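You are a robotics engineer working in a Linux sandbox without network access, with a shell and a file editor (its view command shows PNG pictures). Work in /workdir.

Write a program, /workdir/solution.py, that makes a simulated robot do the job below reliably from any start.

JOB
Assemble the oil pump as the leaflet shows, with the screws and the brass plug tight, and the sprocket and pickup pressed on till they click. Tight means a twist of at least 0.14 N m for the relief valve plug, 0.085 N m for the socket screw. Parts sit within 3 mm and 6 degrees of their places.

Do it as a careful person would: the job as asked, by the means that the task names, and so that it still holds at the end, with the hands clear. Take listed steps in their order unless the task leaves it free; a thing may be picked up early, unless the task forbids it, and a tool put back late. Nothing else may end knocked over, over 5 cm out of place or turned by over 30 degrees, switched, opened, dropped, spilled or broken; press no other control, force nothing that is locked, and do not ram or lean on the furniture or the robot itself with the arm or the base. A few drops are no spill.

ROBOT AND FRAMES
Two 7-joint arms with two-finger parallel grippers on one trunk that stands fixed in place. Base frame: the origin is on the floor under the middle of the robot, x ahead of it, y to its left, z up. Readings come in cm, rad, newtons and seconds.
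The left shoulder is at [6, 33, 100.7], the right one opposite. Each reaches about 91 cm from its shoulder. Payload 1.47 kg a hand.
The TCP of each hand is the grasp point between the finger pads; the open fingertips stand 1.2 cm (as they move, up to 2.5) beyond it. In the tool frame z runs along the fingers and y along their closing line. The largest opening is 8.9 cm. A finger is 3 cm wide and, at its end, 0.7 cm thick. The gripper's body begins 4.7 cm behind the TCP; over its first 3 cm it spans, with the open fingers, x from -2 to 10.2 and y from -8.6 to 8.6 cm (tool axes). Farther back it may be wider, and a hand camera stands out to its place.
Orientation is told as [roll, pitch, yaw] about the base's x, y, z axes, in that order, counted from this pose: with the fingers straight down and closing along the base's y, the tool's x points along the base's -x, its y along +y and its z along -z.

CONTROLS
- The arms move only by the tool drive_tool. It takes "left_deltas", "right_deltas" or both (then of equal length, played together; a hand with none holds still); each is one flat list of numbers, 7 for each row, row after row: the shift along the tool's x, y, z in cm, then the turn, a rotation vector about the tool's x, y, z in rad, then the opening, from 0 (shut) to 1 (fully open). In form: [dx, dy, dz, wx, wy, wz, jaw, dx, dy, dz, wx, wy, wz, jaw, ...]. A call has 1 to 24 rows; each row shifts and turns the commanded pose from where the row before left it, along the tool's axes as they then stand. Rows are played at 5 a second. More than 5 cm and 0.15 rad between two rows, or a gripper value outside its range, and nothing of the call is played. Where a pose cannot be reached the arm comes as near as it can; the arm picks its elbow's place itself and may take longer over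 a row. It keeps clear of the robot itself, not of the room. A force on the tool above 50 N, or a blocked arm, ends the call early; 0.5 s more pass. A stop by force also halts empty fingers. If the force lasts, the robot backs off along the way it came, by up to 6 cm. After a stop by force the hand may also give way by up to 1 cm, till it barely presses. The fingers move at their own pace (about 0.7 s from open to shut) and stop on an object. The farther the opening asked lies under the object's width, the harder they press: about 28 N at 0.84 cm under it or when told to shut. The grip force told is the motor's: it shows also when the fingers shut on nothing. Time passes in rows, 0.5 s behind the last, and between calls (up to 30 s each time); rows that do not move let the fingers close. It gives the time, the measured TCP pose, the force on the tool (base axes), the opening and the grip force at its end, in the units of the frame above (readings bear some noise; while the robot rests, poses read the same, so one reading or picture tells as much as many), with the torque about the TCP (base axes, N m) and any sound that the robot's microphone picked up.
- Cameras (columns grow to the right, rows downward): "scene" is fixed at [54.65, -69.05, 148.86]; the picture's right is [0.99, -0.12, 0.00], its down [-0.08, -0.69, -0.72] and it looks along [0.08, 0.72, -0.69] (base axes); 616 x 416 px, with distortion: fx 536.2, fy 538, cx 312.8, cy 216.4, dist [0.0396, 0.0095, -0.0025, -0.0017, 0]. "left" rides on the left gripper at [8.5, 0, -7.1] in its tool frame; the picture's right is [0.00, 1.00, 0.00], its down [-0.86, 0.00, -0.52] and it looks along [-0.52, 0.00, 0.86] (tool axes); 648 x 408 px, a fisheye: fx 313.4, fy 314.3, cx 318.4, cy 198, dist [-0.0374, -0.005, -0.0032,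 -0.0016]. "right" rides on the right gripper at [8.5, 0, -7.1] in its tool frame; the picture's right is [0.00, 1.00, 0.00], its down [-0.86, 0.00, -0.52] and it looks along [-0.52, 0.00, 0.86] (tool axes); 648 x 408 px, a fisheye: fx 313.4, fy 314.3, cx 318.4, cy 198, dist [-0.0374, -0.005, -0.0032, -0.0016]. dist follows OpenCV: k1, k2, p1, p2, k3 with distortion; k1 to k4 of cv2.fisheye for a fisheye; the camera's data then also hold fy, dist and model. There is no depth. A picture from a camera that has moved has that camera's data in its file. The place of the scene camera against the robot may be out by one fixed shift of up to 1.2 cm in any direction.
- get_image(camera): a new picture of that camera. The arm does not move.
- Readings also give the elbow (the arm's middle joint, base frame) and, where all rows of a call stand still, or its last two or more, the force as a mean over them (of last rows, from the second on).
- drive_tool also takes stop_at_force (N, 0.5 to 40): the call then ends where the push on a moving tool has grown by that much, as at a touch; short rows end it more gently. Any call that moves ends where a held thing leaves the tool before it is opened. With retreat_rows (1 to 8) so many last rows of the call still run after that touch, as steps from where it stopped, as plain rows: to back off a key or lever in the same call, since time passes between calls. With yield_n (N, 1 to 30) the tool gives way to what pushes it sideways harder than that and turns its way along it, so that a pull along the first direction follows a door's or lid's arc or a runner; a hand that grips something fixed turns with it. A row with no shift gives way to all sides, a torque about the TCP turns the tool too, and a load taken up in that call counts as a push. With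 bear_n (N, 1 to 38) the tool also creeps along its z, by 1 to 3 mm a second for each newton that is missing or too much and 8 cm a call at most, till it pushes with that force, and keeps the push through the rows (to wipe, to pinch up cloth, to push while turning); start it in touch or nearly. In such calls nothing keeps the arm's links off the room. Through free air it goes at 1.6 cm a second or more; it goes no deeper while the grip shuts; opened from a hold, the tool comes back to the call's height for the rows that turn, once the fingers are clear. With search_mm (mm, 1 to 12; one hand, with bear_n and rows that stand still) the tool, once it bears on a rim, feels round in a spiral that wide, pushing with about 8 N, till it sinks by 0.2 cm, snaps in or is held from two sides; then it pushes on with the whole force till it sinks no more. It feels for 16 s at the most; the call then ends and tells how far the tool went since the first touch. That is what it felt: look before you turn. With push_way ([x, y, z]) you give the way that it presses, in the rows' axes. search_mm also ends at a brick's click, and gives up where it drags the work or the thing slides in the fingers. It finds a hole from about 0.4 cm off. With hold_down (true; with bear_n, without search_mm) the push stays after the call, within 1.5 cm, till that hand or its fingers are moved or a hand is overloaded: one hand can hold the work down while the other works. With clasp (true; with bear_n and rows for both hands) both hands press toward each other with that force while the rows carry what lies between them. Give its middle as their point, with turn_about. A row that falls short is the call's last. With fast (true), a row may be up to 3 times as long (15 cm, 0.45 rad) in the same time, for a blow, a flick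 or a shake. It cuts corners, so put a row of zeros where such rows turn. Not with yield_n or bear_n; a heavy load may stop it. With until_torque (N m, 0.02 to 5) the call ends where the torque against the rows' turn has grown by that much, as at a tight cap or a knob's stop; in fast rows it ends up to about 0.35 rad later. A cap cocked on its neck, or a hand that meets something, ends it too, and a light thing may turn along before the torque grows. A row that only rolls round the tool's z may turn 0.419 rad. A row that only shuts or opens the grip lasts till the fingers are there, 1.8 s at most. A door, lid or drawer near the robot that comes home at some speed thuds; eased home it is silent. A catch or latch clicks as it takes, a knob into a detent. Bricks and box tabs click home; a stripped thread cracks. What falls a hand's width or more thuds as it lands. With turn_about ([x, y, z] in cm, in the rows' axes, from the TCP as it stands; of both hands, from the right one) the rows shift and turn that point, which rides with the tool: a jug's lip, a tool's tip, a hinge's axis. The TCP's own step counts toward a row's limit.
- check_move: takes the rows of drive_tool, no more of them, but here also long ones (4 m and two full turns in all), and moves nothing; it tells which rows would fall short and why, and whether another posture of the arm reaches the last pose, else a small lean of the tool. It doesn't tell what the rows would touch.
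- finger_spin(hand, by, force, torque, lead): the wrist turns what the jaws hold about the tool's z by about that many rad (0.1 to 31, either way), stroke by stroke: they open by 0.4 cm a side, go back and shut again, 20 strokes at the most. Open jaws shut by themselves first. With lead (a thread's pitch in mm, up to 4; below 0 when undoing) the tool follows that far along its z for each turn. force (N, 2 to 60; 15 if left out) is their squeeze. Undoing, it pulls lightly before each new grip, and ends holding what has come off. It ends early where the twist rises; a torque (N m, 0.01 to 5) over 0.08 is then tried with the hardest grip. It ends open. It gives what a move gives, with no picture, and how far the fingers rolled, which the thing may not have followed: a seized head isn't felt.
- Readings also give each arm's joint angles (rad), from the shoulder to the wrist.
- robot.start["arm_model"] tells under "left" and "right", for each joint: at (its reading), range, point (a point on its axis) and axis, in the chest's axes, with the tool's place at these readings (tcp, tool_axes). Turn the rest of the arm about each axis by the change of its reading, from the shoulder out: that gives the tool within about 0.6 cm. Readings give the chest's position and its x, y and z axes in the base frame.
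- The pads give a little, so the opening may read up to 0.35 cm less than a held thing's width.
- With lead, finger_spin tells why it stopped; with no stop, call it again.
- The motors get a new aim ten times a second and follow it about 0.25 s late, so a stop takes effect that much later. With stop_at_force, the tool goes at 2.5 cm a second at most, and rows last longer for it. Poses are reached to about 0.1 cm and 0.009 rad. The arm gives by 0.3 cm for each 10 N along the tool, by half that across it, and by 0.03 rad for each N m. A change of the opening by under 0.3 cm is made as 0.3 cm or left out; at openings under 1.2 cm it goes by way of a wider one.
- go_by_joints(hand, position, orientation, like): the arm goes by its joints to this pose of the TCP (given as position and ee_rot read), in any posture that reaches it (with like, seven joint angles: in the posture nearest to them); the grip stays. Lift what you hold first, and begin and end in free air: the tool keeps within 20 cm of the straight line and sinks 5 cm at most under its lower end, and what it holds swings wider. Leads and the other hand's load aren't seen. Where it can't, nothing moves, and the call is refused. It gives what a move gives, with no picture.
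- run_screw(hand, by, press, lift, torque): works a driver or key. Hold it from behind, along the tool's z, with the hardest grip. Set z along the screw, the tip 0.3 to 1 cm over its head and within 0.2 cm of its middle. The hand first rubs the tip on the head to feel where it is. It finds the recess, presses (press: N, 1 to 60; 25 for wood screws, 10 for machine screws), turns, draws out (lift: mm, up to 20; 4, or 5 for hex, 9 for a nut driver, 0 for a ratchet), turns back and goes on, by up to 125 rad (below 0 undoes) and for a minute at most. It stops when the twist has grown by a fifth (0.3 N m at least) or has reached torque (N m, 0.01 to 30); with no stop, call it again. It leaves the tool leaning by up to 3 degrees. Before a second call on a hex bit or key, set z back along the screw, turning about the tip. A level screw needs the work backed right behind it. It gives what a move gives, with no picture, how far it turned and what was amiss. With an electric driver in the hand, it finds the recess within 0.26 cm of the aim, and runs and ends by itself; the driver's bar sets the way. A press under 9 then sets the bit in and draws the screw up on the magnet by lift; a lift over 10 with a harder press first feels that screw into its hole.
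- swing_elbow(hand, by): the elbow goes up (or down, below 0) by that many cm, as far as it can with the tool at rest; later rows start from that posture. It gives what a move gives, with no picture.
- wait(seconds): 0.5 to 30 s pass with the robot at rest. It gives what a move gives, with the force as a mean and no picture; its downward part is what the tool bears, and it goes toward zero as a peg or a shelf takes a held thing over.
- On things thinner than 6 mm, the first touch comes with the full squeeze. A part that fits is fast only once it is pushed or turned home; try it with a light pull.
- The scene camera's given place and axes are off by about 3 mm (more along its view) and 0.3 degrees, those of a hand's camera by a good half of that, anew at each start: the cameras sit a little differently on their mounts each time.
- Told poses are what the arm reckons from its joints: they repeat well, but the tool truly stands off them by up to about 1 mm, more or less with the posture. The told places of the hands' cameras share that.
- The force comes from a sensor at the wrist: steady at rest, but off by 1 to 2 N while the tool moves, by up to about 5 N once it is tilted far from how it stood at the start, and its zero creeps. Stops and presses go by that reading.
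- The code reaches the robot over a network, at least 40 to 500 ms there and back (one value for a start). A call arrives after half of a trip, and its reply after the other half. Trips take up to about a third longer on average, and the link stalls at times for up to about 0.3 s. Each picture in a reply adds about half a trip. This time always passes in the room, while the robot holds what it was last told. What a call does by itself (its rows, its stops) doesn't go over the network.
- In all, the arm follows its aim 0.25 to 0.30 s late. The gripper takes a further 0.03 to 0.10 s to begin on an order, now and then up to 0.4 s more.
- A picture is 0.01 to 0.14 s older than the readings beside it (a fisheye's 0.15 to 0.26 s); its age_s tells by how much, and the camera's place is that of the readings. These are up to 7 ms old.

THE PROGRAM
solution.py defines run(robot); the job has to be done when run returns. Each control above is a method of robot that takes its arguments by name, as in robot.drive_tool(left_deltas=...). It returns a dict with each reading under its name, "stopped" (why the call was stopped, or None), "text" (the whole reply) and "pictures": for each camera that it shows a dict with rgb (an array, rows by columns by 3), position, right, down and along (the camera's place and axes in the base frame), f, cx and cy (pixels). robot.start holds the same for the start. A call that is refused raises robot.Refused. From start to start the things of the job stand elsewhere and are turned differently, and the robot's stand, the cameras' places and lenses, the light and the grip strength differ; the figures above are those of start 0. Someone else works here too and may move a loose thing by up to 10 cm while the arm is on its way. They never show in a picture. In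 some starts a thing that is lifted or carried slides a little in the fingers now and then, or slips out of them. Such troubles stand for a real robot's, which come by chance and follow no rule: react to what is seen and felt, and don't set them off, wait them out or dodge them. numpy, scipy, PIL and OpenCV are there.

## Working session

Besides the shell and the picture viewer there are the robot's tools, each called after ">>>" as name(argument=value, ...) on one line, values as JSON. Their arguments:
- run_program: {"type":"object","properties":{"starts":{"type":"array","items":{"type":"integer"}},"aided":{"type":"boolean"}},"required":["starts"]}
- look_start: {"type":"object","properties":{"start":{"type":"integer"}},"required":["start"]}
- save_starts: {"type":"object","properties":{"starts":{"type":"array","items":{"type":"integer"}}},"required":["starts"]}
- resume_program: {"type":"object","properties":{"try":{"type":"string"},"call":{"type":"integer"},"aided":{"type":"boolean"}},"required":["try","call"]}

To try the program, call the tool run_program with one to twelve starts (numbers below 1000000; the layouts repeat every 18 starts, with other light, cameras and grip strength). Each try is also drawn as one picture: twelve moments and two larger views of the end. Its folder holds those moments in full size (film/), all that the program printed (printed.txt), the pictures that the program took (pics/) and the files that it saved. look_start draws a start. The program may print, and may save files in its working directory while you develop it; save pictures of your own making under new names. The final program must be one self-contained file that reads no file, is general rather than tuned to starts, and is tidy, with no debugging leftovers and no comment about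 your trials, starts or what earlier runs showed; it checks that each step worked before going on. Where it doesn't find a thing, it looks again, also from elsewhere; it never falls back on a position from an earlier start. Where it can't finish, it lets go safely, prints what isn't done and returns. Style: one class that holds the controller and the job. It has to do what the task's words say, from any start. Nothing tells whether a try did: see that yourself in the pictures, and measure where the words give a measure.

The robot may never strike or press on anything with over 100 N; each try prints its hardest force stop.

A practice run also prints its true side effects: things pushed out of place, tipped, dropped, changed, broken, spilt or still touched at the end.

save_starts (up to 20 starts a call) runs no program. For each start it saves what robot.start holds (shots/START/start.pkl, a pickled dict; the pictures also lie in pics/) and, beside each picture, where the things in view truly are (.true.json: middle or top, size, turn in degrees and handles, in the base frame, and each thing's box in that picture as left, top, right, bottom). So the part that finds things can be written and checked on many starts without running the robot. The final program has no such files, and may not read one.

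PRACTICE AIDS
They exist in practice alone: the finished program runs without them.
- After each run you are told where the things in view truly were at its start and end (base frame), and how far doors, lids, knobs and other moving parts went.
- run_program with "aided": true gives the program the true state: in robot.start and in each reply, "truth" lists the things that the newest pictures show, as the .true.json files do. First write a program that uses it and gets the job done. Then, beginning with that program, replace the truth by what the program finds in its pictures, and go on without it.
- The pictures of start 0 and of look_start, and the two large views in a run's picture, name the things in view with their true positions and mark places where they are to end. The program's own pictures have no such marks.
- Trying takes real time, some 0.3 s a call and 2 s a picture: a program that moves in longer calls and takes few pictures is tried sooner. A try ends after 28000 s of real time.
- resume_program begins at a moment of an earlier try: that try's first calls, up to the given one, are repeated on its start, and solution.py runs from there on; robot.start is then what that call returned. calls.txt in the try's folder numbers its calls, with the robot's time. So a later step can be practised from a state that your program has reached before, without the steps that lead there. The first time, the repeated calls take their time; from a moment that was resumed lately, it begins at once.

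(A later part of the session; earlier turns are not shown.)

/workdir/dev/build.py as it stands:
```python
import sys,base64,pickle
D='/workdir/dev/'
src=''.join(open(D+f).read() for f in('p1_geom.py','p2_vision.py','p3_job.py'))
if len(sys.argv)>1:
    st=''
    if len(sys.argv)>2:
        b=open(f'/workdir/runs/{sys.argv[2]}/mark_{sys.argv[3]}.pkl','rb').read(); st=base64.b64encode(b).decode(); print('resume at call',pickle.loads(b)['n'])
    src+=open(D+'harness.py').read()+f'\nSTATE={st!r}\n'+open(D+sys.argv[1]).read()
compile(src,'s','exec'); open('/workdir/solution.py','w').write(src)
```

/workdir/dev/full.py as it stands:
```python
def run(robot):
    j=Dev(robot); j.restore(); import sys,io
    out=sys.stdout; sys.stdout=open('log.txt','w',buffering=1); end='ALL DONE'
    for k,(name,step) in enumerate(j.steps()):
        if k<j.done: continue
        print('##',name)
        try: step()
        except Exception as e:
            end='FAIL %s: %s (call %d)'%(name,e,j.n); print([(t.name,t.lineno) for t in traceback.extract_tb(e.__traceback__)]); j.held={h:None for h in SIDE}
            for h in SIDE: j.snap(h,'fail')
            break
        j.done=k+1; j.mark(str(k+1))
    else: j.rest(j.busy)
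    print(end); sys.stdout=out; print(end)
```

```bash
cd /workdir/runs; for s in 116 117 118; do echo == $s; grep -h "DROP\|ERR" 027_start$s/log.txt | cut -c1-130; done; grep -h "true\[" 027*/log.txt | awk '{print $3,$4,$5,$6,$7,$8,$9}' | grep "spindle\|dowel\|plunger\|spring" | sort | tr '\n' ';'
```

```text
== 116
DROP spindle 0.48 [60.11 -2.82 83.2 ] [([59.8, 12.6, 76.1], 90)]
DROP dowel 0.93 [60.23 -5.62 82.19] [([60.1, -1.5, 75.6], 90), ([59.0, 23.0, 75.9], 0)]
DROP dowel 0.65 [60.12  3.17 82.3 ] [([60.1, -1.5, 75.6], 90), ([59.4, 16.2, 76.7], 0)]
DROP plunger 0.75 [60.29 -7.75 86.01] [([60.6, 6.6, 74.6], 90)]
DROP spring 0.57 [60.65 -3.93 86.27] [([53.0, 7.6, 74.6], 90)]
DROP plug 0.16 [ 62.07 -13.23  83.57] [([63.9, -18.8, 75.8], 0)]
DROP screw 0.89 [62.61 -5.45 83.42] [([61.9, -8.1, 74.4], 81), ([58.9, -21.7, 75.8], 0)]
ERR screw the screw slipped out of the right hand
DROP screw 0.72 [62.75  3.1  84.21] [([61.9, -8.1, 74.4], 81), ([62.8, -11.1, 74.4], 81)]
DROP screw 0.94 [57.64 -5.51 83.43] [([58.5, -9.4, 74.4], 80), ([61.9, -8.1, 74.4], 81)]
DROP pickup 0.22 [59.98 -9.69 88.18] [([63.1, -26.2, 76.7], 79)]
ERR drive gear the left hand did not get hold of the drive gear
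DROP key 0.19 [ 69.96 -15.66  89.76] []
DROP idler gear 0.20 [68.46  7.07 81.92] [([70.4, 8.1, 75.1], 0)]
DROP sprocket 0.23 [67.06 -8.1  83.18] [([71.0, -12.9, 75.7], 39)]
DROP cover 0.22 [63.93 15.85 86.25] [([72.0, 27.9, 75.3], 0)]
== 117
DROP spindle 0.86 [60.01 -2.52 83.09] [([61.0, 11.1, 74.6], 90)]
DROP dowel 0.71 [60.08 -5.17 84.  ] [([57.8, 8.4, 74.4], 90), ([59.0, 23.0, 75.9], 0)]
DROP dowel 0.68 [60.08  3.5  82.45] [([57.8, 8.4, 74.4], 90), ([59.1, 15.0, 75.9], 72)]
DROP plunger 0.49 [61.04  0.17 85.85] [([64.2, 14.5, 75.9], 59)]
DROP spring 0.47 [60.58 -3.64 86.16] [([67.4, 10.4, 74.6], 90)]
DROP plug 0.59 [60.45 -8.7  83.73] [([62.1, -13.4, 75.0], 0)]
DROP screw 0.57 [62.46 -5.16 83.36] [([62.0, -9.1, 74.4], 81), ([58.9, -21.7, 75.8], 0)]
DROP screw 0.77 [57.59  3.55 83.29] [([56.4, -8.0, 74.4], 81), ([62.0, -9.1, 74.4], 81)]
DROP screw 0.35 [61.08 -7.31 84.15] [([62.0, -9.1, 74.4], 81), ([56.4, -8.0, 74.4], 81)]
DROP screw 0.77 [57.51 -5.12 83.39] [([56.4, -8.0, 74.4], 81), ([62.0, -9.1, 74.4], 81)]
DROP pickup 0.30 [59.93 -9.58 88.16] [([62.8, -26.0, 76.7], 78)]
ERR drive gear the left hand did not get hold of the drive gear
DROP key 0.62 [64.02 -5.73 89.81] []
DROP idler gear 0.77 [60.09 -2.58 82.19] [([66.1, 6.3, 75.1], 0)]
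DROP sprocket 0.91 [59.94  0.8  85.32] [([59.4, -1.5, 76.5], 147)]
DROP cover 0.63 [60.11  9.73 85.93] [([70.4, 17.0, 77.4], 24)]
== 118
DROP spindle 0.30 [60.03  0.95 83.11] [([57.7, 15.2, 76.1], 90)]
DROP dowel 0.74 [60.21 -5.34 82.22] [([61.0, -2.0, 75.6], 90), ([59.0, 23.0, 75.9], 0)]
DROP dowel 0.57 [60.27  3.51 82.28] [([61.0, -2.0, 75.6], 90), ([57.4, 19.0, 75.9], 90)]
DROP plunger 0.78 [60.22 -7.61 83.72] [([61.6, 2.8, 78.3], 0)]
DROP spring 0.78 [60.29 -7.63 84.19] [([62.0, 10.4, 74.6], 90)]
DROP plug 0.17 [ 62.1  -13.2   83.65] [([63.9, -18.8, 75.8], 0)]
DROP screw 0.82 [62.7  -5.14 83.25] [([66.1, -9.6, 74.4], 81), ([58.9, -21.7, 75.8], 0)]
DROP screw 0.35 [58.03 -3.96 83.97] [([57.9, -12.3, 74.4], 81), ([66.1, -9.6, 74.4], 81)]
DROP screw 0.29 [61.36 -7.48 84.06] [([66.1, -9.6, 74.4], 81), ([57.9, -12.3, 74.4], 81)]
DROP screw 0.48 [58.04 -9.33 84.09] [([57.9, -12.3, 74.4], 81), ([60.0, -15.5, 75.1], 180)]
DROP pickup 0.44 [59.05 -6.14 87.98] [([55.9, -32.1, 75.2], 79)]
ERR drive gear the left hand did not get hold of the drive gear
DROP key 0.30 [ 69.36 -14.58  89.74] []
DROP idler gear 0.40 [66.29  4.96 82.01] [([66.8, 5.5, 75.1], 0)]
DROP sprocket 0.33 [66.1  -7.02 83.23] [([71.1, -11.8, 75.8], 44)]
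DROP cover 0.74 [60.23  9.65 85.95] [([68.5, 16.7, 76.3], 14)]
dowel [ 0. -0. 0.05] tilt 2;dowel [-0.05 0.05 0. ] tilt 2;dowel [-0.19 0.09 0.07] tilt 2 w;dowel [-0.27 -0.01 0.03] tilt 2 w;dowel [-0.29 0.01 0.02] tilt 1 w;dowel [-0.67 0.1 0.07] tilt 2 w;plunger [-0.22 -0.04 0.04] tilt 0 w;plunger [-0.57 0.08 0.08] tilt 2 w;plunger [-0.71 -0.01 0.02] tilt 0 w;spindle [-0.05 0. 0.03] tilt 1 w;spindle [-0.11 -0.01 0.08] tilt 0 w;spindle [0.01 0.1 0.02] tilt 2 w;spring [-0.26 0.08 0.03] tilt 3 w;spring [-0.34 0.07 0.05] tilt 1 w;spring [-0.41 -0.01 0.06] tilt 0 w;
```

```bash
cd /workdir/dev; ls; wc -l p1_geom.py p2_vision.py p3_job.py harness.py full.py build.py; cat p1_geom.py
```

```text
base.py
build.py
cam.py
dv.py
e1.py
e10.npy
e10.py
e11.py
e2.py
e3.py
e4.py
e5.py
e6.py
e7.py
e8.py
e9.py
ed.py
f1.py
f2.py
f3.py
f4.py
fit.py
full.py
harness.py
l0.png
l6.png
m0.jpg
m1.jpg
mont.py
old
p1_geom.py
p2_vision.py
p3_job.py
t.py
t1.py
t2.py
t3.py
tab.py
v.png
x1.npy
  181 p1_geom.py
  146 p2_vision.py
  851 p3_job.py
   84 harness.py
   14 full.py
    9 build.py
 1285 total
"""Assembles the gear oil pump of the leaflet with two arms and their hand cameras.

Lengths are in cm, angles in rad, forces in N. Each thing has a frame on its vertical axis;
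a pose is (x, y, z, yaw) of that frame.
"""
from types import SimpleNamespace

import cv2
import numpy as np
from scipy.optimize import least_squares
from scipy.spatial.transform import Rotation

PI = np.pi
UP = np.array([0.0, 0.0, 1.0])

# The robot.
SIDE = {"left": 1, "right": -1}
FULL_OPEN = 8.89
MAX_STRETCH = 63.3
WRIST_RANGE = 2.95
REST_JOINTS = [0.28, -0.28, -0.13, 2.23, -0.04, 1.19, 0.16]
BENCH_GUESS = 74.0

# The pump, in the housing's frame: x points at the relief valve tower, z counts from the bench.
FLOOR, DECK, TOWER_TOP, LID = 1.2, 3.4, 5.3, 0.8
DOWEL_TOP, SHAFT_TOP, PLUG_TOP, SPROCKET_TOP, PICKUP_TOP = 4.8, 7.4, 6.75, 7.8, 10.0
IDLER_AXIS, DRIVE_AXIS, TOWER_AXIS = (1.62, 0.0), (-1.62, 0.0), (6.6, 0.0)
PICKUP_AXIS = (1.42, -2.1)
DOWEL_HOLES = [(4.4, 0.0), (-4.4, 0.0)]
SCREW_HOLES = [(4.3, 2.5), (-4.3, -2.5), (-4.3, 2.5), (4.3, -2.5)]
TOOTH_PITCH = 2 * PI / 10
PLUG_TWIST, SCREW_TWIST = 0.28, 0.16

# The racks and the key's block, each in its own frame.
RACK_TOP, RACK_FLOOR, BLOCK_TOP, BLOCK_FLOOR = 1.5, 0.7, 4.0, 0.5
PIN_RACK = {"spindle": [(-2.5, -4.0)], "dowel": [(-2.5, 0.5), (-2.5, 4.5)], "drive gear": [(2.5, -4.0)],
            "spring": [(2.5, 0.5)], "plunger": [(2.5, 4.5)]}
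SCREW_RACK = {"screw": [(-2.6, 5.4), (-2.6, 1.8), (-2.6, -1.8), (-2.6, -5.4)], "plug": [(2.4, 4.8)],
              "pickup": [(2.4, -0.4)]}
RACKS = {"pin rack": PIN_RACK, "screw rack": SCREW_RACK, "key block": {"key": [(0.0, 0.0)]}}
LOOSE, WHEELS = ("idler gear", "cover", "sprocket"), ("idler gear", "sprocket")

# The shape of each thing, as upright boxes with round corners: (middle, half sides, rounding, bottom, top).
SHAPES = {
    "housing": [((0, 0), (4.7, 2.9), 0.5, 0, DECK), (TOWER_AXIS, (0, 0), 1.3, 0, TOWER_TOP)],
    "cover": [((0, 0), (4.7, 2.9), 0.5, 0, LID), (DRIVE_AXIS, (0, 0), 1.2, 0, 2.7), (PICKUP_AXIS, (0, 0), 1.0, 0, 1.6)],
    "pin rack": [((0, 0), (4.8, 6.8), 0, 0, RACK_TOP)],
    "screw rack": [((0, 0), (4.8, 7.3), 0, 0, RACK_TOP)],
    "key block": [((0, 0), (2.5, 2.5), 0, 0, BLOCK_TOP)],
    "key": [((0, 0), (0, 0), 0.23, 0, 8.8), ((0, 0), (0, 2.8), 0.8, 8.8, 10.4)],
    **{name: [((0, 0), (0, 0), *step) for step in steps] for name, steps in {
        "spindle": [(0.6, 0, 3.0)], "dowel": [(0.4, 0, 2.4)], "plunger": [(0.6, 0, 1.8)], "spring": [(0.6, 0, 2.2)],
        "idler gear": [(1.92, 0, 2.2)], "drive gear": [(1.92, 0.8, 3.0), (0.6, 0, 7.0)],
        "sprocket": [(1.85, 0, 0.4), (1.15, 0, 1.6)], "screw": [(0.25, 0, 1.7), (0.5, 1.7, 2.2)],
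        "plug": [(0.6, 0, 0.7), (1.39, 0.7, 2.1)], "pickup": [(0.6, 0, 5.6), (1.7, 5.6, 6.4)]}.items()}}

# How each part is gripped: the axis in its frame, the fingertips' height there, and the width between the pads.
GRIPS = {"spindle": ((0, 0), 2.3, 1.2), "dowel": ((0, 0), 1.5, 0.8), "plunger": ((0, 0), 1.1, 1.2),
         "spring": ((0, 0), 1.3, 1.2), "drive gear": ((0, 0), 5.0, 1.2), "plug": ((0, 0), 1.0, 2.4),
         "screw": ((0, 0), 1.65, 0.95), "pickup": ((0, 0), 5.65, 3.4), "key": ((0, 0), 8.1, 1.6),
         "idler gear": ((0, 0), 1.3, 3.7), "sprocket": ((0, 0), 0.6, 2.3), "cover": (DRIVE_AXIS, 1.1, 2.4)}


def unit(v):
    return v / np.linalg.norm(v, axis=-1, keepdims=True)


def wrap(angle, period=2 * PI):
    return (angle + period / 2) % period - period / 2


def heading(angle):
    return np.stack([np.cos(angle), np.sin(angle)], -1)


def spin(yaw):
    c, s = np.cos(yaw), np.sin(yaw)
    return np.array([[c, -s, 0], [s, c, 0], [0, 0, 1]])


def at(pose, xy, z=0.0):
    """The place of a point that is given in a thing's frame."""
    return pose[:3] + spin(pose[3]) @ np.array([xy[0], xy[1], z])


def attitude(yaw, lean=(0, 0)):
    """The axes of a tool that points down, turned by yaw and then leant towards the vector lean."""
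    return Rotation.from_rotvec([lean[1], -lean[0], 0]).as_matrix() @ spin(yaw) @ np.diag([-1.0, 1.0, -1.0])


def fingertip(width):
    """How far the fingertips stand beyond the TCP at this opening."""
    return np.sqrt(5.5 ** 2 - (width / 2 - 0.9) ** 2) - 3.0


# An outline is an array of edge points. Each row holds the place, the edge's direction, its
# outward normal, and the sign of the change in brightness along that normal (0: any change).

def outline(xy, normals, z, sign):
    n = len(xy)
    normals = np.c_[normals, np.zeros(n)]
    return np.c_[xy, np.full(n, z), np.cross(UP, normals), normals, np.full(n, sign)]


def ring(centre, radius, z, count, sign=0, start=0.0, sweep=2 * PI):
    out = heading(start + (np.arange(count) + 0.5) / count * sweep)
    return outline(np.add(centre, radius * out), out, z, sign)


def polygon(corners, z, gap, margin, sign=0, centre=(0, 0)):
    """The sides of a counterclockwise polygon without their ends."""
    sides = []
    for a, b in zip(corners, np.roll(corners, -1, 0)):
        length, way = np.linalg.norm(b - a), unit(b - a)
        steps = np.linspace(margin, length - margin, max(2, round(length / gap)))
        sides.append(outline(centre + a + steps[:, None] * way, np.tile([way[1], -way[0]], (len(steps), 1)), z, sign))
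    return np.vstack(sides)


def box(half_x, half_y, z, gap=0.6, sign=0):
    return polygon(np.array([[1, 1], [-1, 1], [-1, -1], [1, -1]]) * [half_x, half_y], z, gap, 0.6, sign)


def hexagon(centre, z):
    return polygon(1.386 * heading(np.arange(6) * PI / 3), z, 0.25, 0.2, centre=centre)


def teeth(centre, z, count, flank):
    """Both flanks of each tooth; flank lists (radius, half thickness) from the root outwards."""
    flank = np.array(flank)
    middle, way = (flank[1:] + flank[:-1]) / 2, unit(flank[1:] - flank[:-1])
    edges = []
    for k in range(count):
        turn = spin(2 * PI * k / count)[:2, :2]
        for mirror in ([1, 1], [1, -1]):
            edges.append(outline(centre + middle * mirror @ turn.T, way[:, ::-1] * [-1, 1] * mirror @ turn.T, z, 0))
    return np.vstack(edges)


def gear_teeth(centre, z):
    return teeth(centre, z, 10, [(1.3, 0.22), (1.48, 0.245), (1.66, 0.22), (1.84, 0.13)])


def holes(centres, radius, z, count):
    return np.vstack([ring(centre, radius, z, count, 1) for centre in centres])


def plate(z):
    return np.vstack([box(5.21, 3.41, z), holes(SCREW_HOLES, 0.295, z, 10), holes(DOWEL_HOLES, 0.39, z, 12)])


def cover(z):
    return np.vstack([plate(z + LID), holes([DRIVE_AXIS], 0.6, z + 2.63, 14), holes([PICKUP_AXIS], 0.6, z + 1.53, 14)])


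OUTLINES = {
    "housing": np.vstack([plate(DECK), ring(IDLER_AXIS, 1.947, DECK, 12, 1, -PI / 2, PI),
                          ring(DRIVE_AXIS, 1.947, DECK, 12, 1, PI / 2, PI), holes([TOWER_AXIS], 0.62, TOWER_TOP, 14),
                          ring(TOWER_AXIS, 1.29, TOWER_TOP, 16)]),
    "cover": cover(0.0),
    "idler gear": np.vstack([gear_teeth((0, 0), 2.2), ring((0, 0), 0.6, 2.2, 24, 1)]),
    "sprocket": np.vstack([teeth((0, 0), 0.42, 14, [(1.58, 0.19), (1.78, 0.07)]), ring((0, 0), 0.61, 1.5, 20, 1),
                           ring((0, 0), 1.11, 1.53, 14)]),
    "pin rack": box(4.8, 6.8, RACK_TOP, 0.4),
    "screw rack": box(4.8, 7.3, RACK_TOP, 0.4),
    "key block": np.vstack([box(2.5, 2.5, BLOCK_TOP, 0.3), holes([(0, 0)], 0.3, BLOCK_TOP, 10)]),
}

KEY_TIP = np.vstack([[[0, side * 0.215, z, 0, 0, 1, 0, side, 0, 0] for side in (1, -1) for z in np.linspace(0, 0.9, 7)],
                     ring((0, 0), 0.215, 0, 7, 0, PI - 0.7, 1.4)])

# What stands in the racks at the start tells them from each other and shows which way they face.
CONTENTS = {
    "pin rack": np.vstack([ring(PIN_RACK["drive gear"][0], 1.75, 3.7, 20), holes(PIN_RACK["spring"], 0.58, 2.6, 16),
                           holes(PIN_RACK["plunger"], 0.58, 2.3, 16), ring(PIN_RACK["spindle"][0], 0.58, 3.6, 10)]
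                          + [ring(centre, 0.4, 3.0, 8) for centre in PIN_RACK["dowel"]]),
    "screw rack": np.vstack([holes(SCREW_RACK["screw"], 0.5, 2.8, 12), hexagon(SCREW_RACK["plug"][0], 2.8),
                             ring(SCREW_RACK["pickup"][0], 1.66, 7.05, 24)]),
    "key block": box(0.8, 3.55, 10.3, 0.3),
}
SYMMETRY = {"idler gear": TOOTH_PITCH, "sprocket": 2 * PI / 14, "key block": PI}
```

```bash
cd /workdir/dev; cat p2_vision.py
```

```text
# Seeing. A view is a fisheye picture with its camera's place and the pose of the hand that carries it.

def project(view, points):
    x, y, z = np.moveaxis((points - view.origin) @ view.axes, -1, 0)
    r = np.hypot(x, y) + 1e-9
    t = np.arctan2(r, z)
    scale = t * np.polyval([*view.dist[::-1], 1.0], t * t) / r
    return np.stack([x * scale, y * scale], -1) * view.focal + view.centre


def remounted(view, error):
    """The view with its camera shifted and turned in its own axes."""
    return SimpleNamespace(**{**vars(view), "origin": view.origin + view.axes @ error[:3],
                              "axes": view.axes @ Rotation.from_rotvec(error[3:]).as_matrix()})


def in_sight(view, points):
    """Which points are in the picture and not behind the hand's own fingers."""
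    uv = project(view, points)
    height, width = view.image.shape[:2]
    clear = ((uv > 4) & (uv < [width - 5, height - 30])).all(-1) & (np.linalg.norm(uv - view.centre, axis=-1) < 305)
    eye = (view.origin - view.tcp) @ view.tool
    rays = (points - view.origin) @ view.tool + 1e-9
    gap, tip = view.width / 2, fingertip(view.width)
    for low, high in (([-1.55, gap, tip - 4.2], [1.55, gap + 0.75, tip]),
                      ([-1.3, gap + 0.5, -4.7], [1.3, gap + 1.6, tip - 1.3]),
                      ([-1.9, gap + 0.4, -4.7], [1.9, gap + 4.2, tip - 3.6])):
        for mirror in ([1, 1, 1], [1, -1, 1]):
            a, b = (np.multiply(low, mirror) - eye) / rays, (np.multiply(high, mirror) - eye) / rays
            enter, leave = np.minimum(a, b).max(-1), np.maximum(a, b).min(-1)
            clear &= ~((enter < leave) & (enter < 0.99))
    return clear


def sample(view, uv):
    uv = uv.astype(np.float32)
    return cv2.remap(view.image, uv[..., 0], uv[..., 1], cv2.INTER_LINEAR, borderMode=cv2.BORDER_REPLICATE)


def frame(pose, parent=(np.zeros(3), np.eye(3))):
    """The origin and axes of a pose that is given in a parent frame; a fifth and sixth number tilt it about x and y."""
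    turn = spin(pose[3])
    if len(pose) > 4:
        turn = Rotation.from_rotvec([pose[4], pose[5], 0]).as_matrix() @ turn
    return parent[0] + parent[1] @ pose[:3], parent[1] @ turn


def placed(edges, pose, *parent):
    shift, turn = frame(pose, *parent)
    return np.c_[edges[:, :3] @ turn.T + shift, edges[:, 3:6] @ turn.T, edges[:, 6:9] @ turn.T, edges[:, 9]]


def trace(view, edges, reach):
    """Looks across each edge point for the real edge: its pixel, the way across, and its contrast."""
    uv = project(view, edges[:, :3])
    along = unit(project(view, edges[:, :3] + 0.01 * edges[:, 3:6]) - uv)
    across = along[:, ::-1] * [1, -1]
    across *= np.where(((project(view, edges[:, :3] + 0.01 * edges[:, 6:9]) - uv) * across).sum(1) < 0, -1, 1)[:, None]
    steps = np.arange(-reach - 1, reach + 1.01, 0.5)
    line = uv[:, None] + steps[:, None] * across[:, None]
    colours = sum(sample(view, line + k * along[:, None]) for k in (-0.7, 0, 0.7)) / 3
    change, steps = colours[:, 2:] - colours[:, :-2], steps[1:-1]
    contrast = np.where(edges[:, 9:] == 0, np.linalg.norm(change, axis=2) / 3 ** 0.5, change.mean(2) * edges[:, 9:])
    before, here, after = contrast[:, :-2], contrast[:, 1:-1], contrast[:, 2:]
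    peaks = np.where((here >= before) & (here > after), np.maximum(here, 0), 0)
    rows = np.arange(len(edges))
    best = rows, (np.sqrt(peaks) * np.exp(-0.5 * (steps[1:-1] / reach) ** 2)).argmax(1)
    bend = np.minimum(before[best] - 2 * here[best] + after[best], -1e-6)
    offset = steps[1:-1][best[1]] + np.clip(0.25 * (before[best] - after[best]) / bend, -0.25, 0.25)
    return uv + offset[:, None] * across, across, peaks[best]


def align(scenes, start, slack, reaches=(4, 2.5, 1.5)):
    """Fits numbers so that the outlines of scenes(numbers), a list of (view, outline), lie on the
    pictures' edges. Each number stays within about its slack of start, or is fixed if that is 0.
    Gives the numbers and the share of the edge points in sight that met an edge."""
    start, slack = np.asarray(start, float), np.asarray(slack, float)
    free, steps = slack > 0, np.zeros(np.count_nonzero(slack))

    def numbers(steps):
        values = start.copy()
        values[free] += steps * slack[free]
        return values

    def misses(steps):
        return np.concatenate([((project(view, edges[keep, :3]) - uv) * across).sum(1)
                               for (view, edges), (keep, uv, across) in zip(scenes(numbers(steps)), found)]
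                              + [0.3 * steps])

    for reach in reaches:
        found, expected = [], 0
        for view, edges in scenes(numbers(steps)):
            uv, across, contrast = trace(view, edges, reach)
            visible = in_sight(view, edges[:, :3])
            keep = visible & (contrast > 3.0)
            found.append((keep, uv[keep], across[keep]))
            expected += max(visible.sum(), 0.4 * len(edges))
        steps = least_squares(misses, steps, loss="cauchy", f_scale=reach / 4, xtol=1e-4, ftol=1e-4, max_nfev=25).x
    return numbers(steps), np.count_nonzero(abs(misses(steps)[:-len(steps)]) < 0.6) / expected


def fit(view, edges, pose, slack, *parent):
    return align(lambda p: [(view, placed(edges, p, *parent))], pose, slack)


def edge_field(view, corner, cells, z, cell):
    """The picture's edges on a level plane, as complex numbers of twice their angle."""
    gx, gy = np.meshgrid(np.arange(cells[0]), np.arange(cells[1]), indexing="ij")
    points = np.stack([corner[0] + gx * cell, corner[1] + gy * cell, np.full(gx.shape, z)], -1)
    image = cv2.GaussianBlur(sample(view, project(view, points)), (0, 0), 0.6)
    dx, dy = np.gradient(image, axis=(0, 1))
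    slope = dx + 1j * dy
    field = (slope ** 2).mean(2) / ((abs(slope) ** 2).mean(2) + 4.0 ** 2)
    return (field * in_sight(view, points)).astype(np.complex64)


def search(view, edges, z, centre, span, yaws, cell=0.15, count=4):
    """The best poses of an outline that stands on the height z within span of centre, with their scores."""
    pad = int(np.hypot(edges[:, 0], edges[:, 1]).max() / cell) + 2
    nx, ny = (2 * np.broadcast_to(span, 2) / cell + 1).astype(int)
    corner = np.subtract(centre[:2], span)
    fields = {h: edge_field(view, corner - pad * cell, (nx + 2 * pad, ny + 2 * pad), z + h, cell)
              for h in set(edges[:, 2])}
    best, best_yaw = np.full((nx, ny), -1, np.float32), np.zeros((nx, ny))
    for yaw in yaws:
        turned = placed(edges, np.array([0, 0, 0, yaw]))
        total = np.zeros((nx, ny), np.complex64)
        for (i, j), h, way in zip(np.rint(turned[:, :2] / cell).astype(int) + pad, edges[:, 2],
                                  ((turned[:, 6] - 1j * turned[:, 7]) ** 2).astype(np.complex64)):
            total += fields[h][i:i + nx, j:j + ny] * way
        score = total.real / len(edges)
        best_yaw[score > best] = yaw
        best = np.maximum(best, score)
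    poses, apart = [], int(1.0 / cell)
    for _ in range(count):
        i, j = np.unravel_index(best.argmax(), best.shape)
        poses.append((np.array([corner[0] + i * cell, corner[1] + j * cell, z, best_yaw[i, j]]), float(best[i, j])))
        best[max(i - apart, 0):i + apart, max(j - apart, 0):j + apart] = -1
    return poses


def all_yaws(name, edges):
    period = SYMMETRY.get(name, 2 * PI)
    return np.linspace(0, period, int(period * np.hypot(edges[:, 0], edges[:, 1]).mean() / 0.2) + 2, endpoint=False)
```

```bash
cd /workdir/dev; sed -n 1,430p p3_job.py
```

```text
# Room to move. A block is a box with round corners: (pose, half sides, rounding, bottom, top).

def solid(name, pose):
    return [(np.append(at(pose, middle), pose[3]), *rest) for middle, *rest in SHAPES[name]]


def beside(points, block):
    """How far each point is from the block as seen from above."""
    pose, half, rounding = block[:3]
    local = (points[..., :2] - pose[:2]) @ spin(pose[3])[:2, :2]
    return np.linalg.norm(np.maximum(abs(local) - half, 0), axis=-1) - rounding


def gaps(points, blocks):
    """How far each point is from the nearest block."""
    nearest = np.full(points.shape[:-1], 99.0)
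    for block in blocks:
        height = points[..., 2] - block[0][2]
        nearest = np.minimum(nearest, np.maximum(beside(points, block), np.maximum(height - block[4], block[3] - height)))
    return nearest


def underside(name):
    """Points round the lower edges of a thing, in its frame."""
    points = []
    for middle, half, rounding, bottom, _ in SHAPES[name]:
        points.append(ring(middle, rounding, bottom, 12)[:, :3])
        if any(half):
            points.append(box(half[0] + rounding, half[1] + rounding, bottom)[:, :3])
    return np.vstack(points)


def footprint(name, pose):
    return pose[:3] + underside(name) @ spin(pose[3]).T


def hand_boxes(width):
    """The fingers, their links and the gripper's body, as corner pairs in the tool's frame."""
    gap, tip = width / 2, fingertip(width)
    boxes = [([-2.0, -4.2 - gap, -7.7], [10.2, 4.2 + gap, -4.7])]
    for low, high in (([-1.5, gap, tip - 4.2], [1.5, gap + 0.7, tip]),
                      ([-1.3, gap + 0.5, -4.7], [1.3, gap + 1.5, tip - 1.25]),
                      ([-1.9, gap + 0.4, -4.7], [1.9, gap + 4.2, tip - 3.8])):
        boxes += [(low, high), (np.multiply(low, [1, -1, 1]), np.multiply(high, [1, -1, 1]))]
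    return boxes


def hand_points(width):
    return np.vstack([np.stack(np.meshgrid(*[np.linspace(a, b, int(abs(b - a) / 0.8) + 2) for a, b in zip(*corners)]),
                               -1).reshape(-1, 3) for corners in hand_boxes(width)])


def shoulder(hand):
    return np.array([6.0, 33.0 * SIDE[hand], 100.7])


def stretch(hand, tcp, tool):
    """The distance from shoulder to wrist that a pose of the tool takes."""
    arm = tcp - 24.7 * tool[:, 2] - shoulder(hand)
    along = arm @ tool[:, 2]
    return np.hypot(np.linalg.norm(arm - along[..., None] * tool[:, 2], axis=-1) - 7.6, along)


def outward(hand, point):
    """The yaw in the middle of the wrist's range, at which the camera is on the side away from the shoulder."""
    dx, dy = point[:2] - shoulder(hand)[:2]
    return np.arctan2(dy, dx) + SIDE[hand] * PI


def in_range(hand, point, yaw, period=2 * PI):
    """The yaw nearest to the middle of the wrist's range that differs from yaw by whole periods."""
    return outward(hand, point) + wrap(yaw - outward(hand, point), period)


def stance(hand, tcp, tool):
    """The yaw and lean that give these axes of the tool."""
    lean = tool[:2, 2] / np.sinc(np.arccos(np.clip(-tool[2, 2], -1, 1)) / PI)
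    forward = -(attitude(0, -lean) @ attitude(0) @ tool)[:, 0]
    return in_range(hand, tcp, np.arctan2(forward[1], forward[0])), lean


def aim(goal, yaw, lean=(0, 0), local=(0, 0, 0)):
    """A pose of the tool that has its point local at goal."""
    tool = attitude(yaw, lean)
    return SimpleNamespace(goal=goal, yaw=yaw, lean=np.array(lean, float), local=np.array(local, float), tool=tool,
                           tcp=goal - tool @ local)


def raised(target, height):
    return aim(target.goal + height * UP, target.yaw, target.lean, target.local)


def nearer_hand(point):
    return "left" if point[1] > 0 else "right"


def other(hand):
    return "left" if hand == "right" else "right"


class PumpAssembly:
    """Drives both arms through the leaflet's steps. A step that goes wrong raises RuntimeError."""

    def __init__(self, robot):
        self.robot = robot
        self.state = robot.start
        self.opening = {hand: FULL_OPEN for hand in SIDE}
        self.mount = {hand: np.zeros(6) for hand in SIDE}
        self.bench = {hand: BENCH_GUESS for hand in SIDE}
        self.held = {hand: None for hand in SIDE}
        self.busy = None
        self.where = {}
        self.stock = {name: list(spots) for layout in RACKS.values() for name, spots in layout.items()}
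        self.fitted = []
        self.work_place = None
        self.snaps = 0

    # ---------------------------------------------------------------- moving

    def call(self, control, **arguments):
        self.state = getattr(self.robot, control)(**arguments)
        self.snaps += any(sound in str(self.state.get("heard")) for sound in ("snap", "click"))
        for hand, held in self.held.items():
            if held and self.width(hand) < held.width - 0.5:
                raise RuntimeError(f"the {held.name} slipped out of the {hand} hand")

    def pose(self, hand):
        turn = Rotation.from_euler("xyz", self.state[hand + "_ee_rot"]).as_matrix()
        return np.array(self.state[hand + "_position"], float), turn @ attitude(0)

    def point(self, hand, local):
        tcp, tool = self.pose(hand)
        return tcp + tool @ local

    def wrist(self, hand):
        """The last joint's angle, counted clockwise as seen from above."""
        return -SIDE[hand] * self.state[hand + "_joint angles"][6]

    def stance(self, hand):
        """The tool's yaw and lean now; the wrist's angle tells which way round it is wound."""
        tcp, tool = self.pose(hand)
        (yaw, lean), rough = stance(hand, tcp, tool), outward(hand, tcp) - self.wrist(hand)
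        return rough + wrap(yaw - rough), lean

    def width(self, hand):
        return self.state[hand + "_grip_width"]

    def force(self, hand):
        return np.array(self.state.get(hand + "_mean force", self.state[hand + "_contact_force"]))

    def drive(self, hand, rows, **options):
        """Plays rows of shift and turn at the present opening; tells whether they all ran."""
        rows = np.c_[rows, np.full(len(rows), self.opening[hand] / FULL_OPEN)]
        for first in range(0, len(rows), 24):
            self.call("drive_tool", **{hand + "_deltas": rows[first:first + 24].ravel().tolist()}, **options)
            if self.state["stopped"]:
                return False
        return True

    def shift(self, hand, way, step=3.0, **options):
        count = int(np.linalg.norm(way) / step) + 1
        return self.drive(hand, np.tile(np.r_[self.pose(hand)[1].T @ way / count, 0, 0, 0], (count, 1)), **options)

    def follow(self, hand, route, step=4.0, **options):
        """Moves the TCP in straight lines through a list of aims."""
        tcp, tool = self.pose(hand)
        rows, angles = [], np.hstack(self.stance(hand))
        for target in route:
            turn = np.r_[target.yaw, target.lean] - angles
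            count = int(max(np.linalg.norm(target.tcp - tcp) / step, np.linalg.norm(turn) / 0.13)) + 1
            for _ in range(count):
                angles = angles + turn / count
                following = attitude(angles[0], angles[1:])
                rows.append(np.r_[tool.T @ (target.tcp - tcp) / count, Rotation.from_matrix(tool.T @ following).as_rotvec()])
                tool = following
            tcp = target.tcp
        return self.drive(hand, np.array(rows), **options)

    def travel(self, hand, target, ignore=()):
        """Goes to an aim: up, across clear of everything, and down. The other arm first makes way."""
        if self.busy == other(hand):
            self.rest(other(hand))
        self.busy = hand
        start, (yaw, lean) = self.pose(hand)[0], self.stance(hand)
        end, held = target.tcp, self.held[hand]
        body = hand_points(max(self.width(hand), self.opening[hand]))
        if held:
            body = np.vstack([body, held.foot + underside(held.name) @ held.axes.T])
        shares = np.linspace(0, 1, int(np.linalg.norm(end - start) + 8 * abs(target.yaw - yaw)) + 2)
        swept = np.vstack([(start + s * (end - start)) * [1, 1, 0]
                           + body @ attitude(yaw + s * (target.yaw - yaw), lean + s * (target.lean - lean)).T for s in shares])
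        far = np.linalg.norm((end - start)[:2]) > 2.0
        level = self.bench[hand] + (3.3 if far else 0.5) - swept[:, 2].min()
        for block in self.blocks(ignore):
            near = beside(swept, block) < 1.0
            if near.any():
                level = max(level, block[0][2] + block[4] + 0.7 - swept[near, 2].min())
        route = [aim(np.append(start[:2], level), yaw, lean)] if level > start[2] + 0.05 else []
        route.append(raised(target, max(level - end[2], 0)))
        if level > end[2] + 0.05:
            route.append(target)
        if not self.follow(hand, route):
            raise RuntimeError(f"the {hand} arm was stopped on its way: {self.state['stopped']}")
        if np.linalg.norm(self.pose(hand)[0] - end) > 1.0:
            raise RuntimeError(f"the {hand} arm fell short of its aim")

    def settle(self, hand, goal, local, tolerance=0.06):
        """Takes out what the arm's dead band leaves between a point of the tool and its goal."""
        for _ in range(5):
            miss = goal - self.point(hand, local)
            if np.linalg.norm(miss[:2]) < tolerance and abs(miss[2]) < 0.1:
                break
            self.shift(hand, miss * (0.7 if np.linalg.norm(miss) < 0.2 else 1.0), 0.6)

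    def descend(self, hand, target):
        """Brings the open fingers down round a thing."""
        self.follow(hand, [raised(target, self.point(hand, target.local)[2] - target.goal[2])], 1.0)
        if not self.follow(hand, [target], 0.5, stop_at_force=10):
            raise RuntimeError(f"the {hand} hand met something on its way down")

    def set_opening(self, hand, opening):
        self.opening[hand] = opening
        self.drive(hand, np.zeros((1, 6)))
        self.call("wait", seconds=0.5)

    def rest(self, hand):
        self.busy = None
        self.travel(hand, aim(np.array([48.0, 30.0 * SIDE[hand], 96.0]), SIDE[hand] * PI))
        self.busy = None

    def press(self, hand, local, limit, floor):
        """Pushes a point of the tool down step by step, till it reaches the height floor, something snaps, or
        the force is at its limit. The arm's give is made up for, so that the push stays plumb."""
        tcp, tool = self.pose(hand)
        inward, start = unit((shoulder(hand) - tcp) * [1, 1, 0]), tcp + tool @ local
        asked, snaps = np.zeros(6), self.snaps
        for _ in range(24):
            force = self.force(hand)
            if self.snaps > snaps or force[2] > limit - 0.5 or self.point(hand, local)[2] < floor:
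                break
            down, touching = np.clip(0.07 * (limit - force[2]), 0.08, 0.2 + 0.01 * force[2]), force[2] > 1
            way = touching * (0.36 * down * inward + 0.025 * force * [1, 1, 0]) - down * UP
            row = np.r_[way @ tool, 0.6 * touching * Rotation.from_matrix(self.pose(hand)[1].T @ tool).as_rotvec()]
            asked += row
            if not self.drive(hand, np.vstack([row, np.zeros((2, 6))]), turn_about=list(local)):
                return
        back = np.r_[(self.point(hand, local) - start) @ tool, 0, 0, 0] - asked
        self.drive(hand, np.tile(back / 4, (4, 1)), turn_about=list(local))

    def roll(self, hand, angles, local, **options):
        """Rolls the tool clockwise, as seen from above, about a line through one of its points."""
        return self.drive(hand, np.outer(angles, [0, 0, 0, 0, 0, 1]), turn_about=list(local), **options)

    def twist(self, hand, local, torque):
        """Turns on in small steps till the wrist feels this torque; tells whether it did."""
        self.roll(hand, [-0.04, 0, 0], local)
        zero = self.state[hand + "_wrist_torque"][2]
        for _ in range(20):
            if self.wrist(hand) > WRIST_RANGE:
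                break
            self.roll(hand, [0.045, 0, 0], local)
            if self.state[hand + "_wrist_torque"][2] - max(zero, 0) >= torque:
                self.roll(hand, [-0.08], local)
                return True
        return False

    # ---------------------------------------------------------------- looking

    def solids(self, name, pose):
        """The blocks of a thing with all that stands in or on it."""
        parts = [(part, spot, BLOCK_FLOOR if part == "key" else RACK_FLOOR)
                 for part in RACKS.get(name, []) for spot in self.stock[part]]
        parts += self.fitted if name == "housing" else []
        return solid(name, pose) + [block for part, spot, z in parts for block in solid(part, np.append(at(pose, spot, z), pose[3]))]

    def blocks(self, ignore=()):
        """Everything that stands on the bench now."""
        return [block for name, pose in self.where.items() if name not in ignore for block in self.solids(name, pose)]

    def has(self, name):
        return sum(part == name for part, _, _ in self.fitted)

    def look(self, hand):
        self.call("wait", seconds=0.5)
        picture = self.robot.get_image(camera=hand)["pictures"][hand]
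        image = cv2.GaussianBlur(picture["rgb"].astype(np.float32), (0, 0), 0.6)
        image *= 110 / np.median(image[60:300, 120:520].mean(2))
        tcp, tool = self.pose(hand)
        view = SimpleNamespace(
            hand=hand, image=image, origin=np.array(picture["position"], float), tcp=tcp, tool=tool, width=self.width(hand),
            axes=np.stack([picture["right"], picture["down"], picture["along"]], 1), dist=np.array(picture["dist"]),
            focal=np.array([picture["f"], picture["fy"]]), centre=np.array([picture["cx"], picture["cy"]]))
        return remounted(view, self.mount[hand])

    def unhidden(self, view, edges, pose, blocks):
        """The part of an outline that neither the blocks nor the hand's load hide."""
        if self.held[view.hand]:
            origin, axes = self.held_frame(view.hand)
            blocks = blocks + solid(self.held[view.hand].name, np.append(origin, np.arctan2(axes[1, 0], axes[0, 0])))
        points = placed(edges, pose)[:, None, :3]
        rays = points + unit(view.origin - points) * np.arange(0.3, 12, 0.25)[:, None]
        return edges[gaps(rays, blocks).min(1) > 0]

    def match(self, view, name, centre, span, yaws, extra=()):
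        """The poses that a thing may have in a view, best first, with the share of its outline that meets edges."""
        edges = cover(DECK) if name == "housing" and self.has("cover") else OUTLINES[name]
        near, others, matches = np.max(span) < 2, self.blocks([name]), []
        for pose, score in search(view, np.vstack([edges, *extra]), self.bench[view.hand], centre, span, yaws,
                                  *((0.1, 1) if near else (0.14, 4))):
            if near or gaps(pose[:3] + 0.2 * UP, others) > 1.0:
                for flip in (0, PI) if name in ("cover", "housing") and np.ptp(yaws) > 6 else (0,):
                    guess = pose + [0, 0, 0, flip]
                    seen = self.unhidden(view, edges, guess, others + self.solids(name, guess))
                    if len(seen) > len(edges) / 4:
                        found, share = fit(view, seen, guess, [1, 1, 0 if name in WHEELS else 0.2, 0.2])
                        matches.append(SimpleNamespace(name=name, pose=found, share=share, merit=share + score / 2))
        return sorted(matches, key=lambda match: -match.merit)

    def locate(self, view, name):
        """Measures a thing anew, where it was or farther off; tells whether the view shows it."""
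        known, any_yaw = self.where[name], all_yaws(name, OUTLINES[name])
        matches = self.match(view, name, known, 1.0, any_yaw if name in WHEELS else known[3] + np.linspace(-0.12, 0.12, 9))
        if not any(match.share > 0.6 for match in matches):
            matches += self.match(view, name, known, 11.0, any_yaw if name in LOOSE else known[3] + np.linspace(-1.4, 1.4, 71))
        matches = [match for match in matches if match.share > (0.55 if name in WHEELS else 0.42)]
        if matches:
            self.where[name] = max(matches, key=lambda match: match.merit).pose
        return bool(matches)

    def spot(self, hand, name):
        """Measures a thing from where the hand is, else from higher up and from the sides, else over the whole bench."""
        for turn in (None, 0, 1.0, -1.0):
            if turn is not None:
                yaw = outward(hand, self.where[name]) + turn
                place = at(self.where[name], (0, 0), 19.0) + 5 * np.append(heading(yaw), 0)
                self.travel(hand, aim(place, yaw, -0.55 * heading(yaw)))
            if self.locate(self.look(hand), name):
                return
        del self.where[name]
        self.survey([name])

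    def approach(self, hand, name, target, fitting=False):
        """Goes to target(), an aim that depends on where a thing is, and measures the thing from there.
        For fitting, a housing that has strayed from the work place is brought back first."""
        for _ in range(5):
            self.travel(hand, target())
            self.spot(hand, name)
            if fitting and self.strayed(2.5, 0.3):
                self.bring_housing(other(hand) if self.held[hand] else hand)
            elif np.linalg.norm(target().goal - self.point(hand, target().local)) < 1.0:
                return
        raise RuntimeError(f"the {hand} hand does not get to the {name}")

    def survey(self, names=tuple(OUTLINES)):
        """Looks down on the bench strip by strip and keeps the best match for each of these things."""
        matches, missing = [], list(names)
        for x, strips in ((64.0, (19.0, -23.0, -2.0)), (67.0, (24.0, 9.0, -10.0, -26.0)), (56.0, (17.0, -20.0, -1.0))):
            for y in strips:
                hand = nearer_hand([x, y])
                self.travel(hand, aim(np.array([x, y, 93.3]), SIDE[hand] * PI, (0.61, 0)))
                view = self.look(hand)
                for name in missing:
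                    extra = [CONTENTS[name]] if name in CONTENTS and not self.fitted else []
                    matches += self.match(view, name, [x + 7, y], (20, 16), all_yaws(name, OUTLINES[name]), extra)
            for match in sorted(matches, key=lambda match: (match.name in SYMMETRY, -match.merit)):
                sure = match.merit > (0.83 if match.name in WHEELS else 1.05)
                if sure and match.name in missing and gaps(match.pose[:3] + 0.2 * UP, self.blocks()) > 1.0:
                    self.where[match.name] = match.pose
                    missing.remove(match.name)
            if not missing:
                return
        raise RuntimeError("not to be seen: " + ", ".join(missing))

    def calibrate(self, hand):
        """Finds how the hand's camera really sits, from three views of the housing."""
        self.opening[hand] = FULL_OPEN
        for _ in range(3):
            centre, views, poses = at(self.where["housing"], (0.5, 0), 10.0), [], []
            for turn, lean in ((-1.45, 0), (0, 0.55), (1.45, 0)):
                yaw = outward(hand, centre) + SIDE[hand] * turn
                self.travel(hand, aim(centre, yaw, -lean * heading(yaw)))
                views.append(self.look(hand))
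                self.locate(views[-1], "housing")
                poses.append(self.where["housing"])
            values, share = align(lambda x: [(remounted(v, x[4:]), placed(OUTLINES["housing"], x[:4])) for v in views],
                                  np.r_[poses[-1], np.zeros(6)], [1, 1, 1, 0.3] + [0.3] * 3 + [0.005] * 3, (8, 5, 3, 2, 1.5))
            if share > 0.55 and np.ptp(poses, axis=0)[:2].max() < 1.0:
                self.where["housing"], self.bench[hand] = values[:4], values[2]
                self.mount[hand] += values[4:]
                return
        raise RuntimeError(f"the views of the {hand} camera do not agree")

    # ---------------------------------------------------------------- gripping

    def grip(self, hand, name, pose):
        """Shuts the fingers on a part that stands at pose, and notes how it sits in the hand."""
        axis, height, width = GRIPS[name]
        tcp, tool = self.pose(hand)
        foot = (pose[:3] - tcp) @ tool - [0, (at(pose, axis, height) - tcp) @ tool[:, 1], 0]
        self.set_opening(hand, 0)
        if not width - 0.35 < self.width(hand) < width + 0.45:
            self.set_opening(hand, width + 1.0)
            raise RuntimeError(f"the {hand} hand did not get hold of the {name}")
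        self.held[hand] = SimpleNamespace(name=name, width=self.width(hand), foot=foot, axes=tool.T @ spin(pose[3]))

    def let_go(self, hand, opening, rise=3.5):
        self.held[hand] = None
        self.set_opening(hand, opening)
        self.shift(hand, rise * UP, 1.0)

    def held_frame(self, hand):
        tcp, tool = self.pose(hand)
        return tcp + tool @ self.held[hand].foot, tool @ self.held[hand].axes

    def poise(self, hand, place, yaw):
        """The aim that has the held part upright, with its foot at place and turned to yaw."""
        held = self.held[hand]
        return aim(place, *stance(hand, place, spin(yaw) @ held.axes.T), held.foot)

    def inspect(self, hand, edges, slack):
        """Measures how the held part sits in the hand."""
        held = self.held[hand]
        change, share = fit(self.look(hand), edges, np.zeros(6), slack, self.held_frame(hand))
        if share > 0.4:
            held.foot, held.axes = frame(change, (held.foot, held.axes))
        return share > 0.4

    def take_racked(self, hand, name, turn, across=0.0):
```

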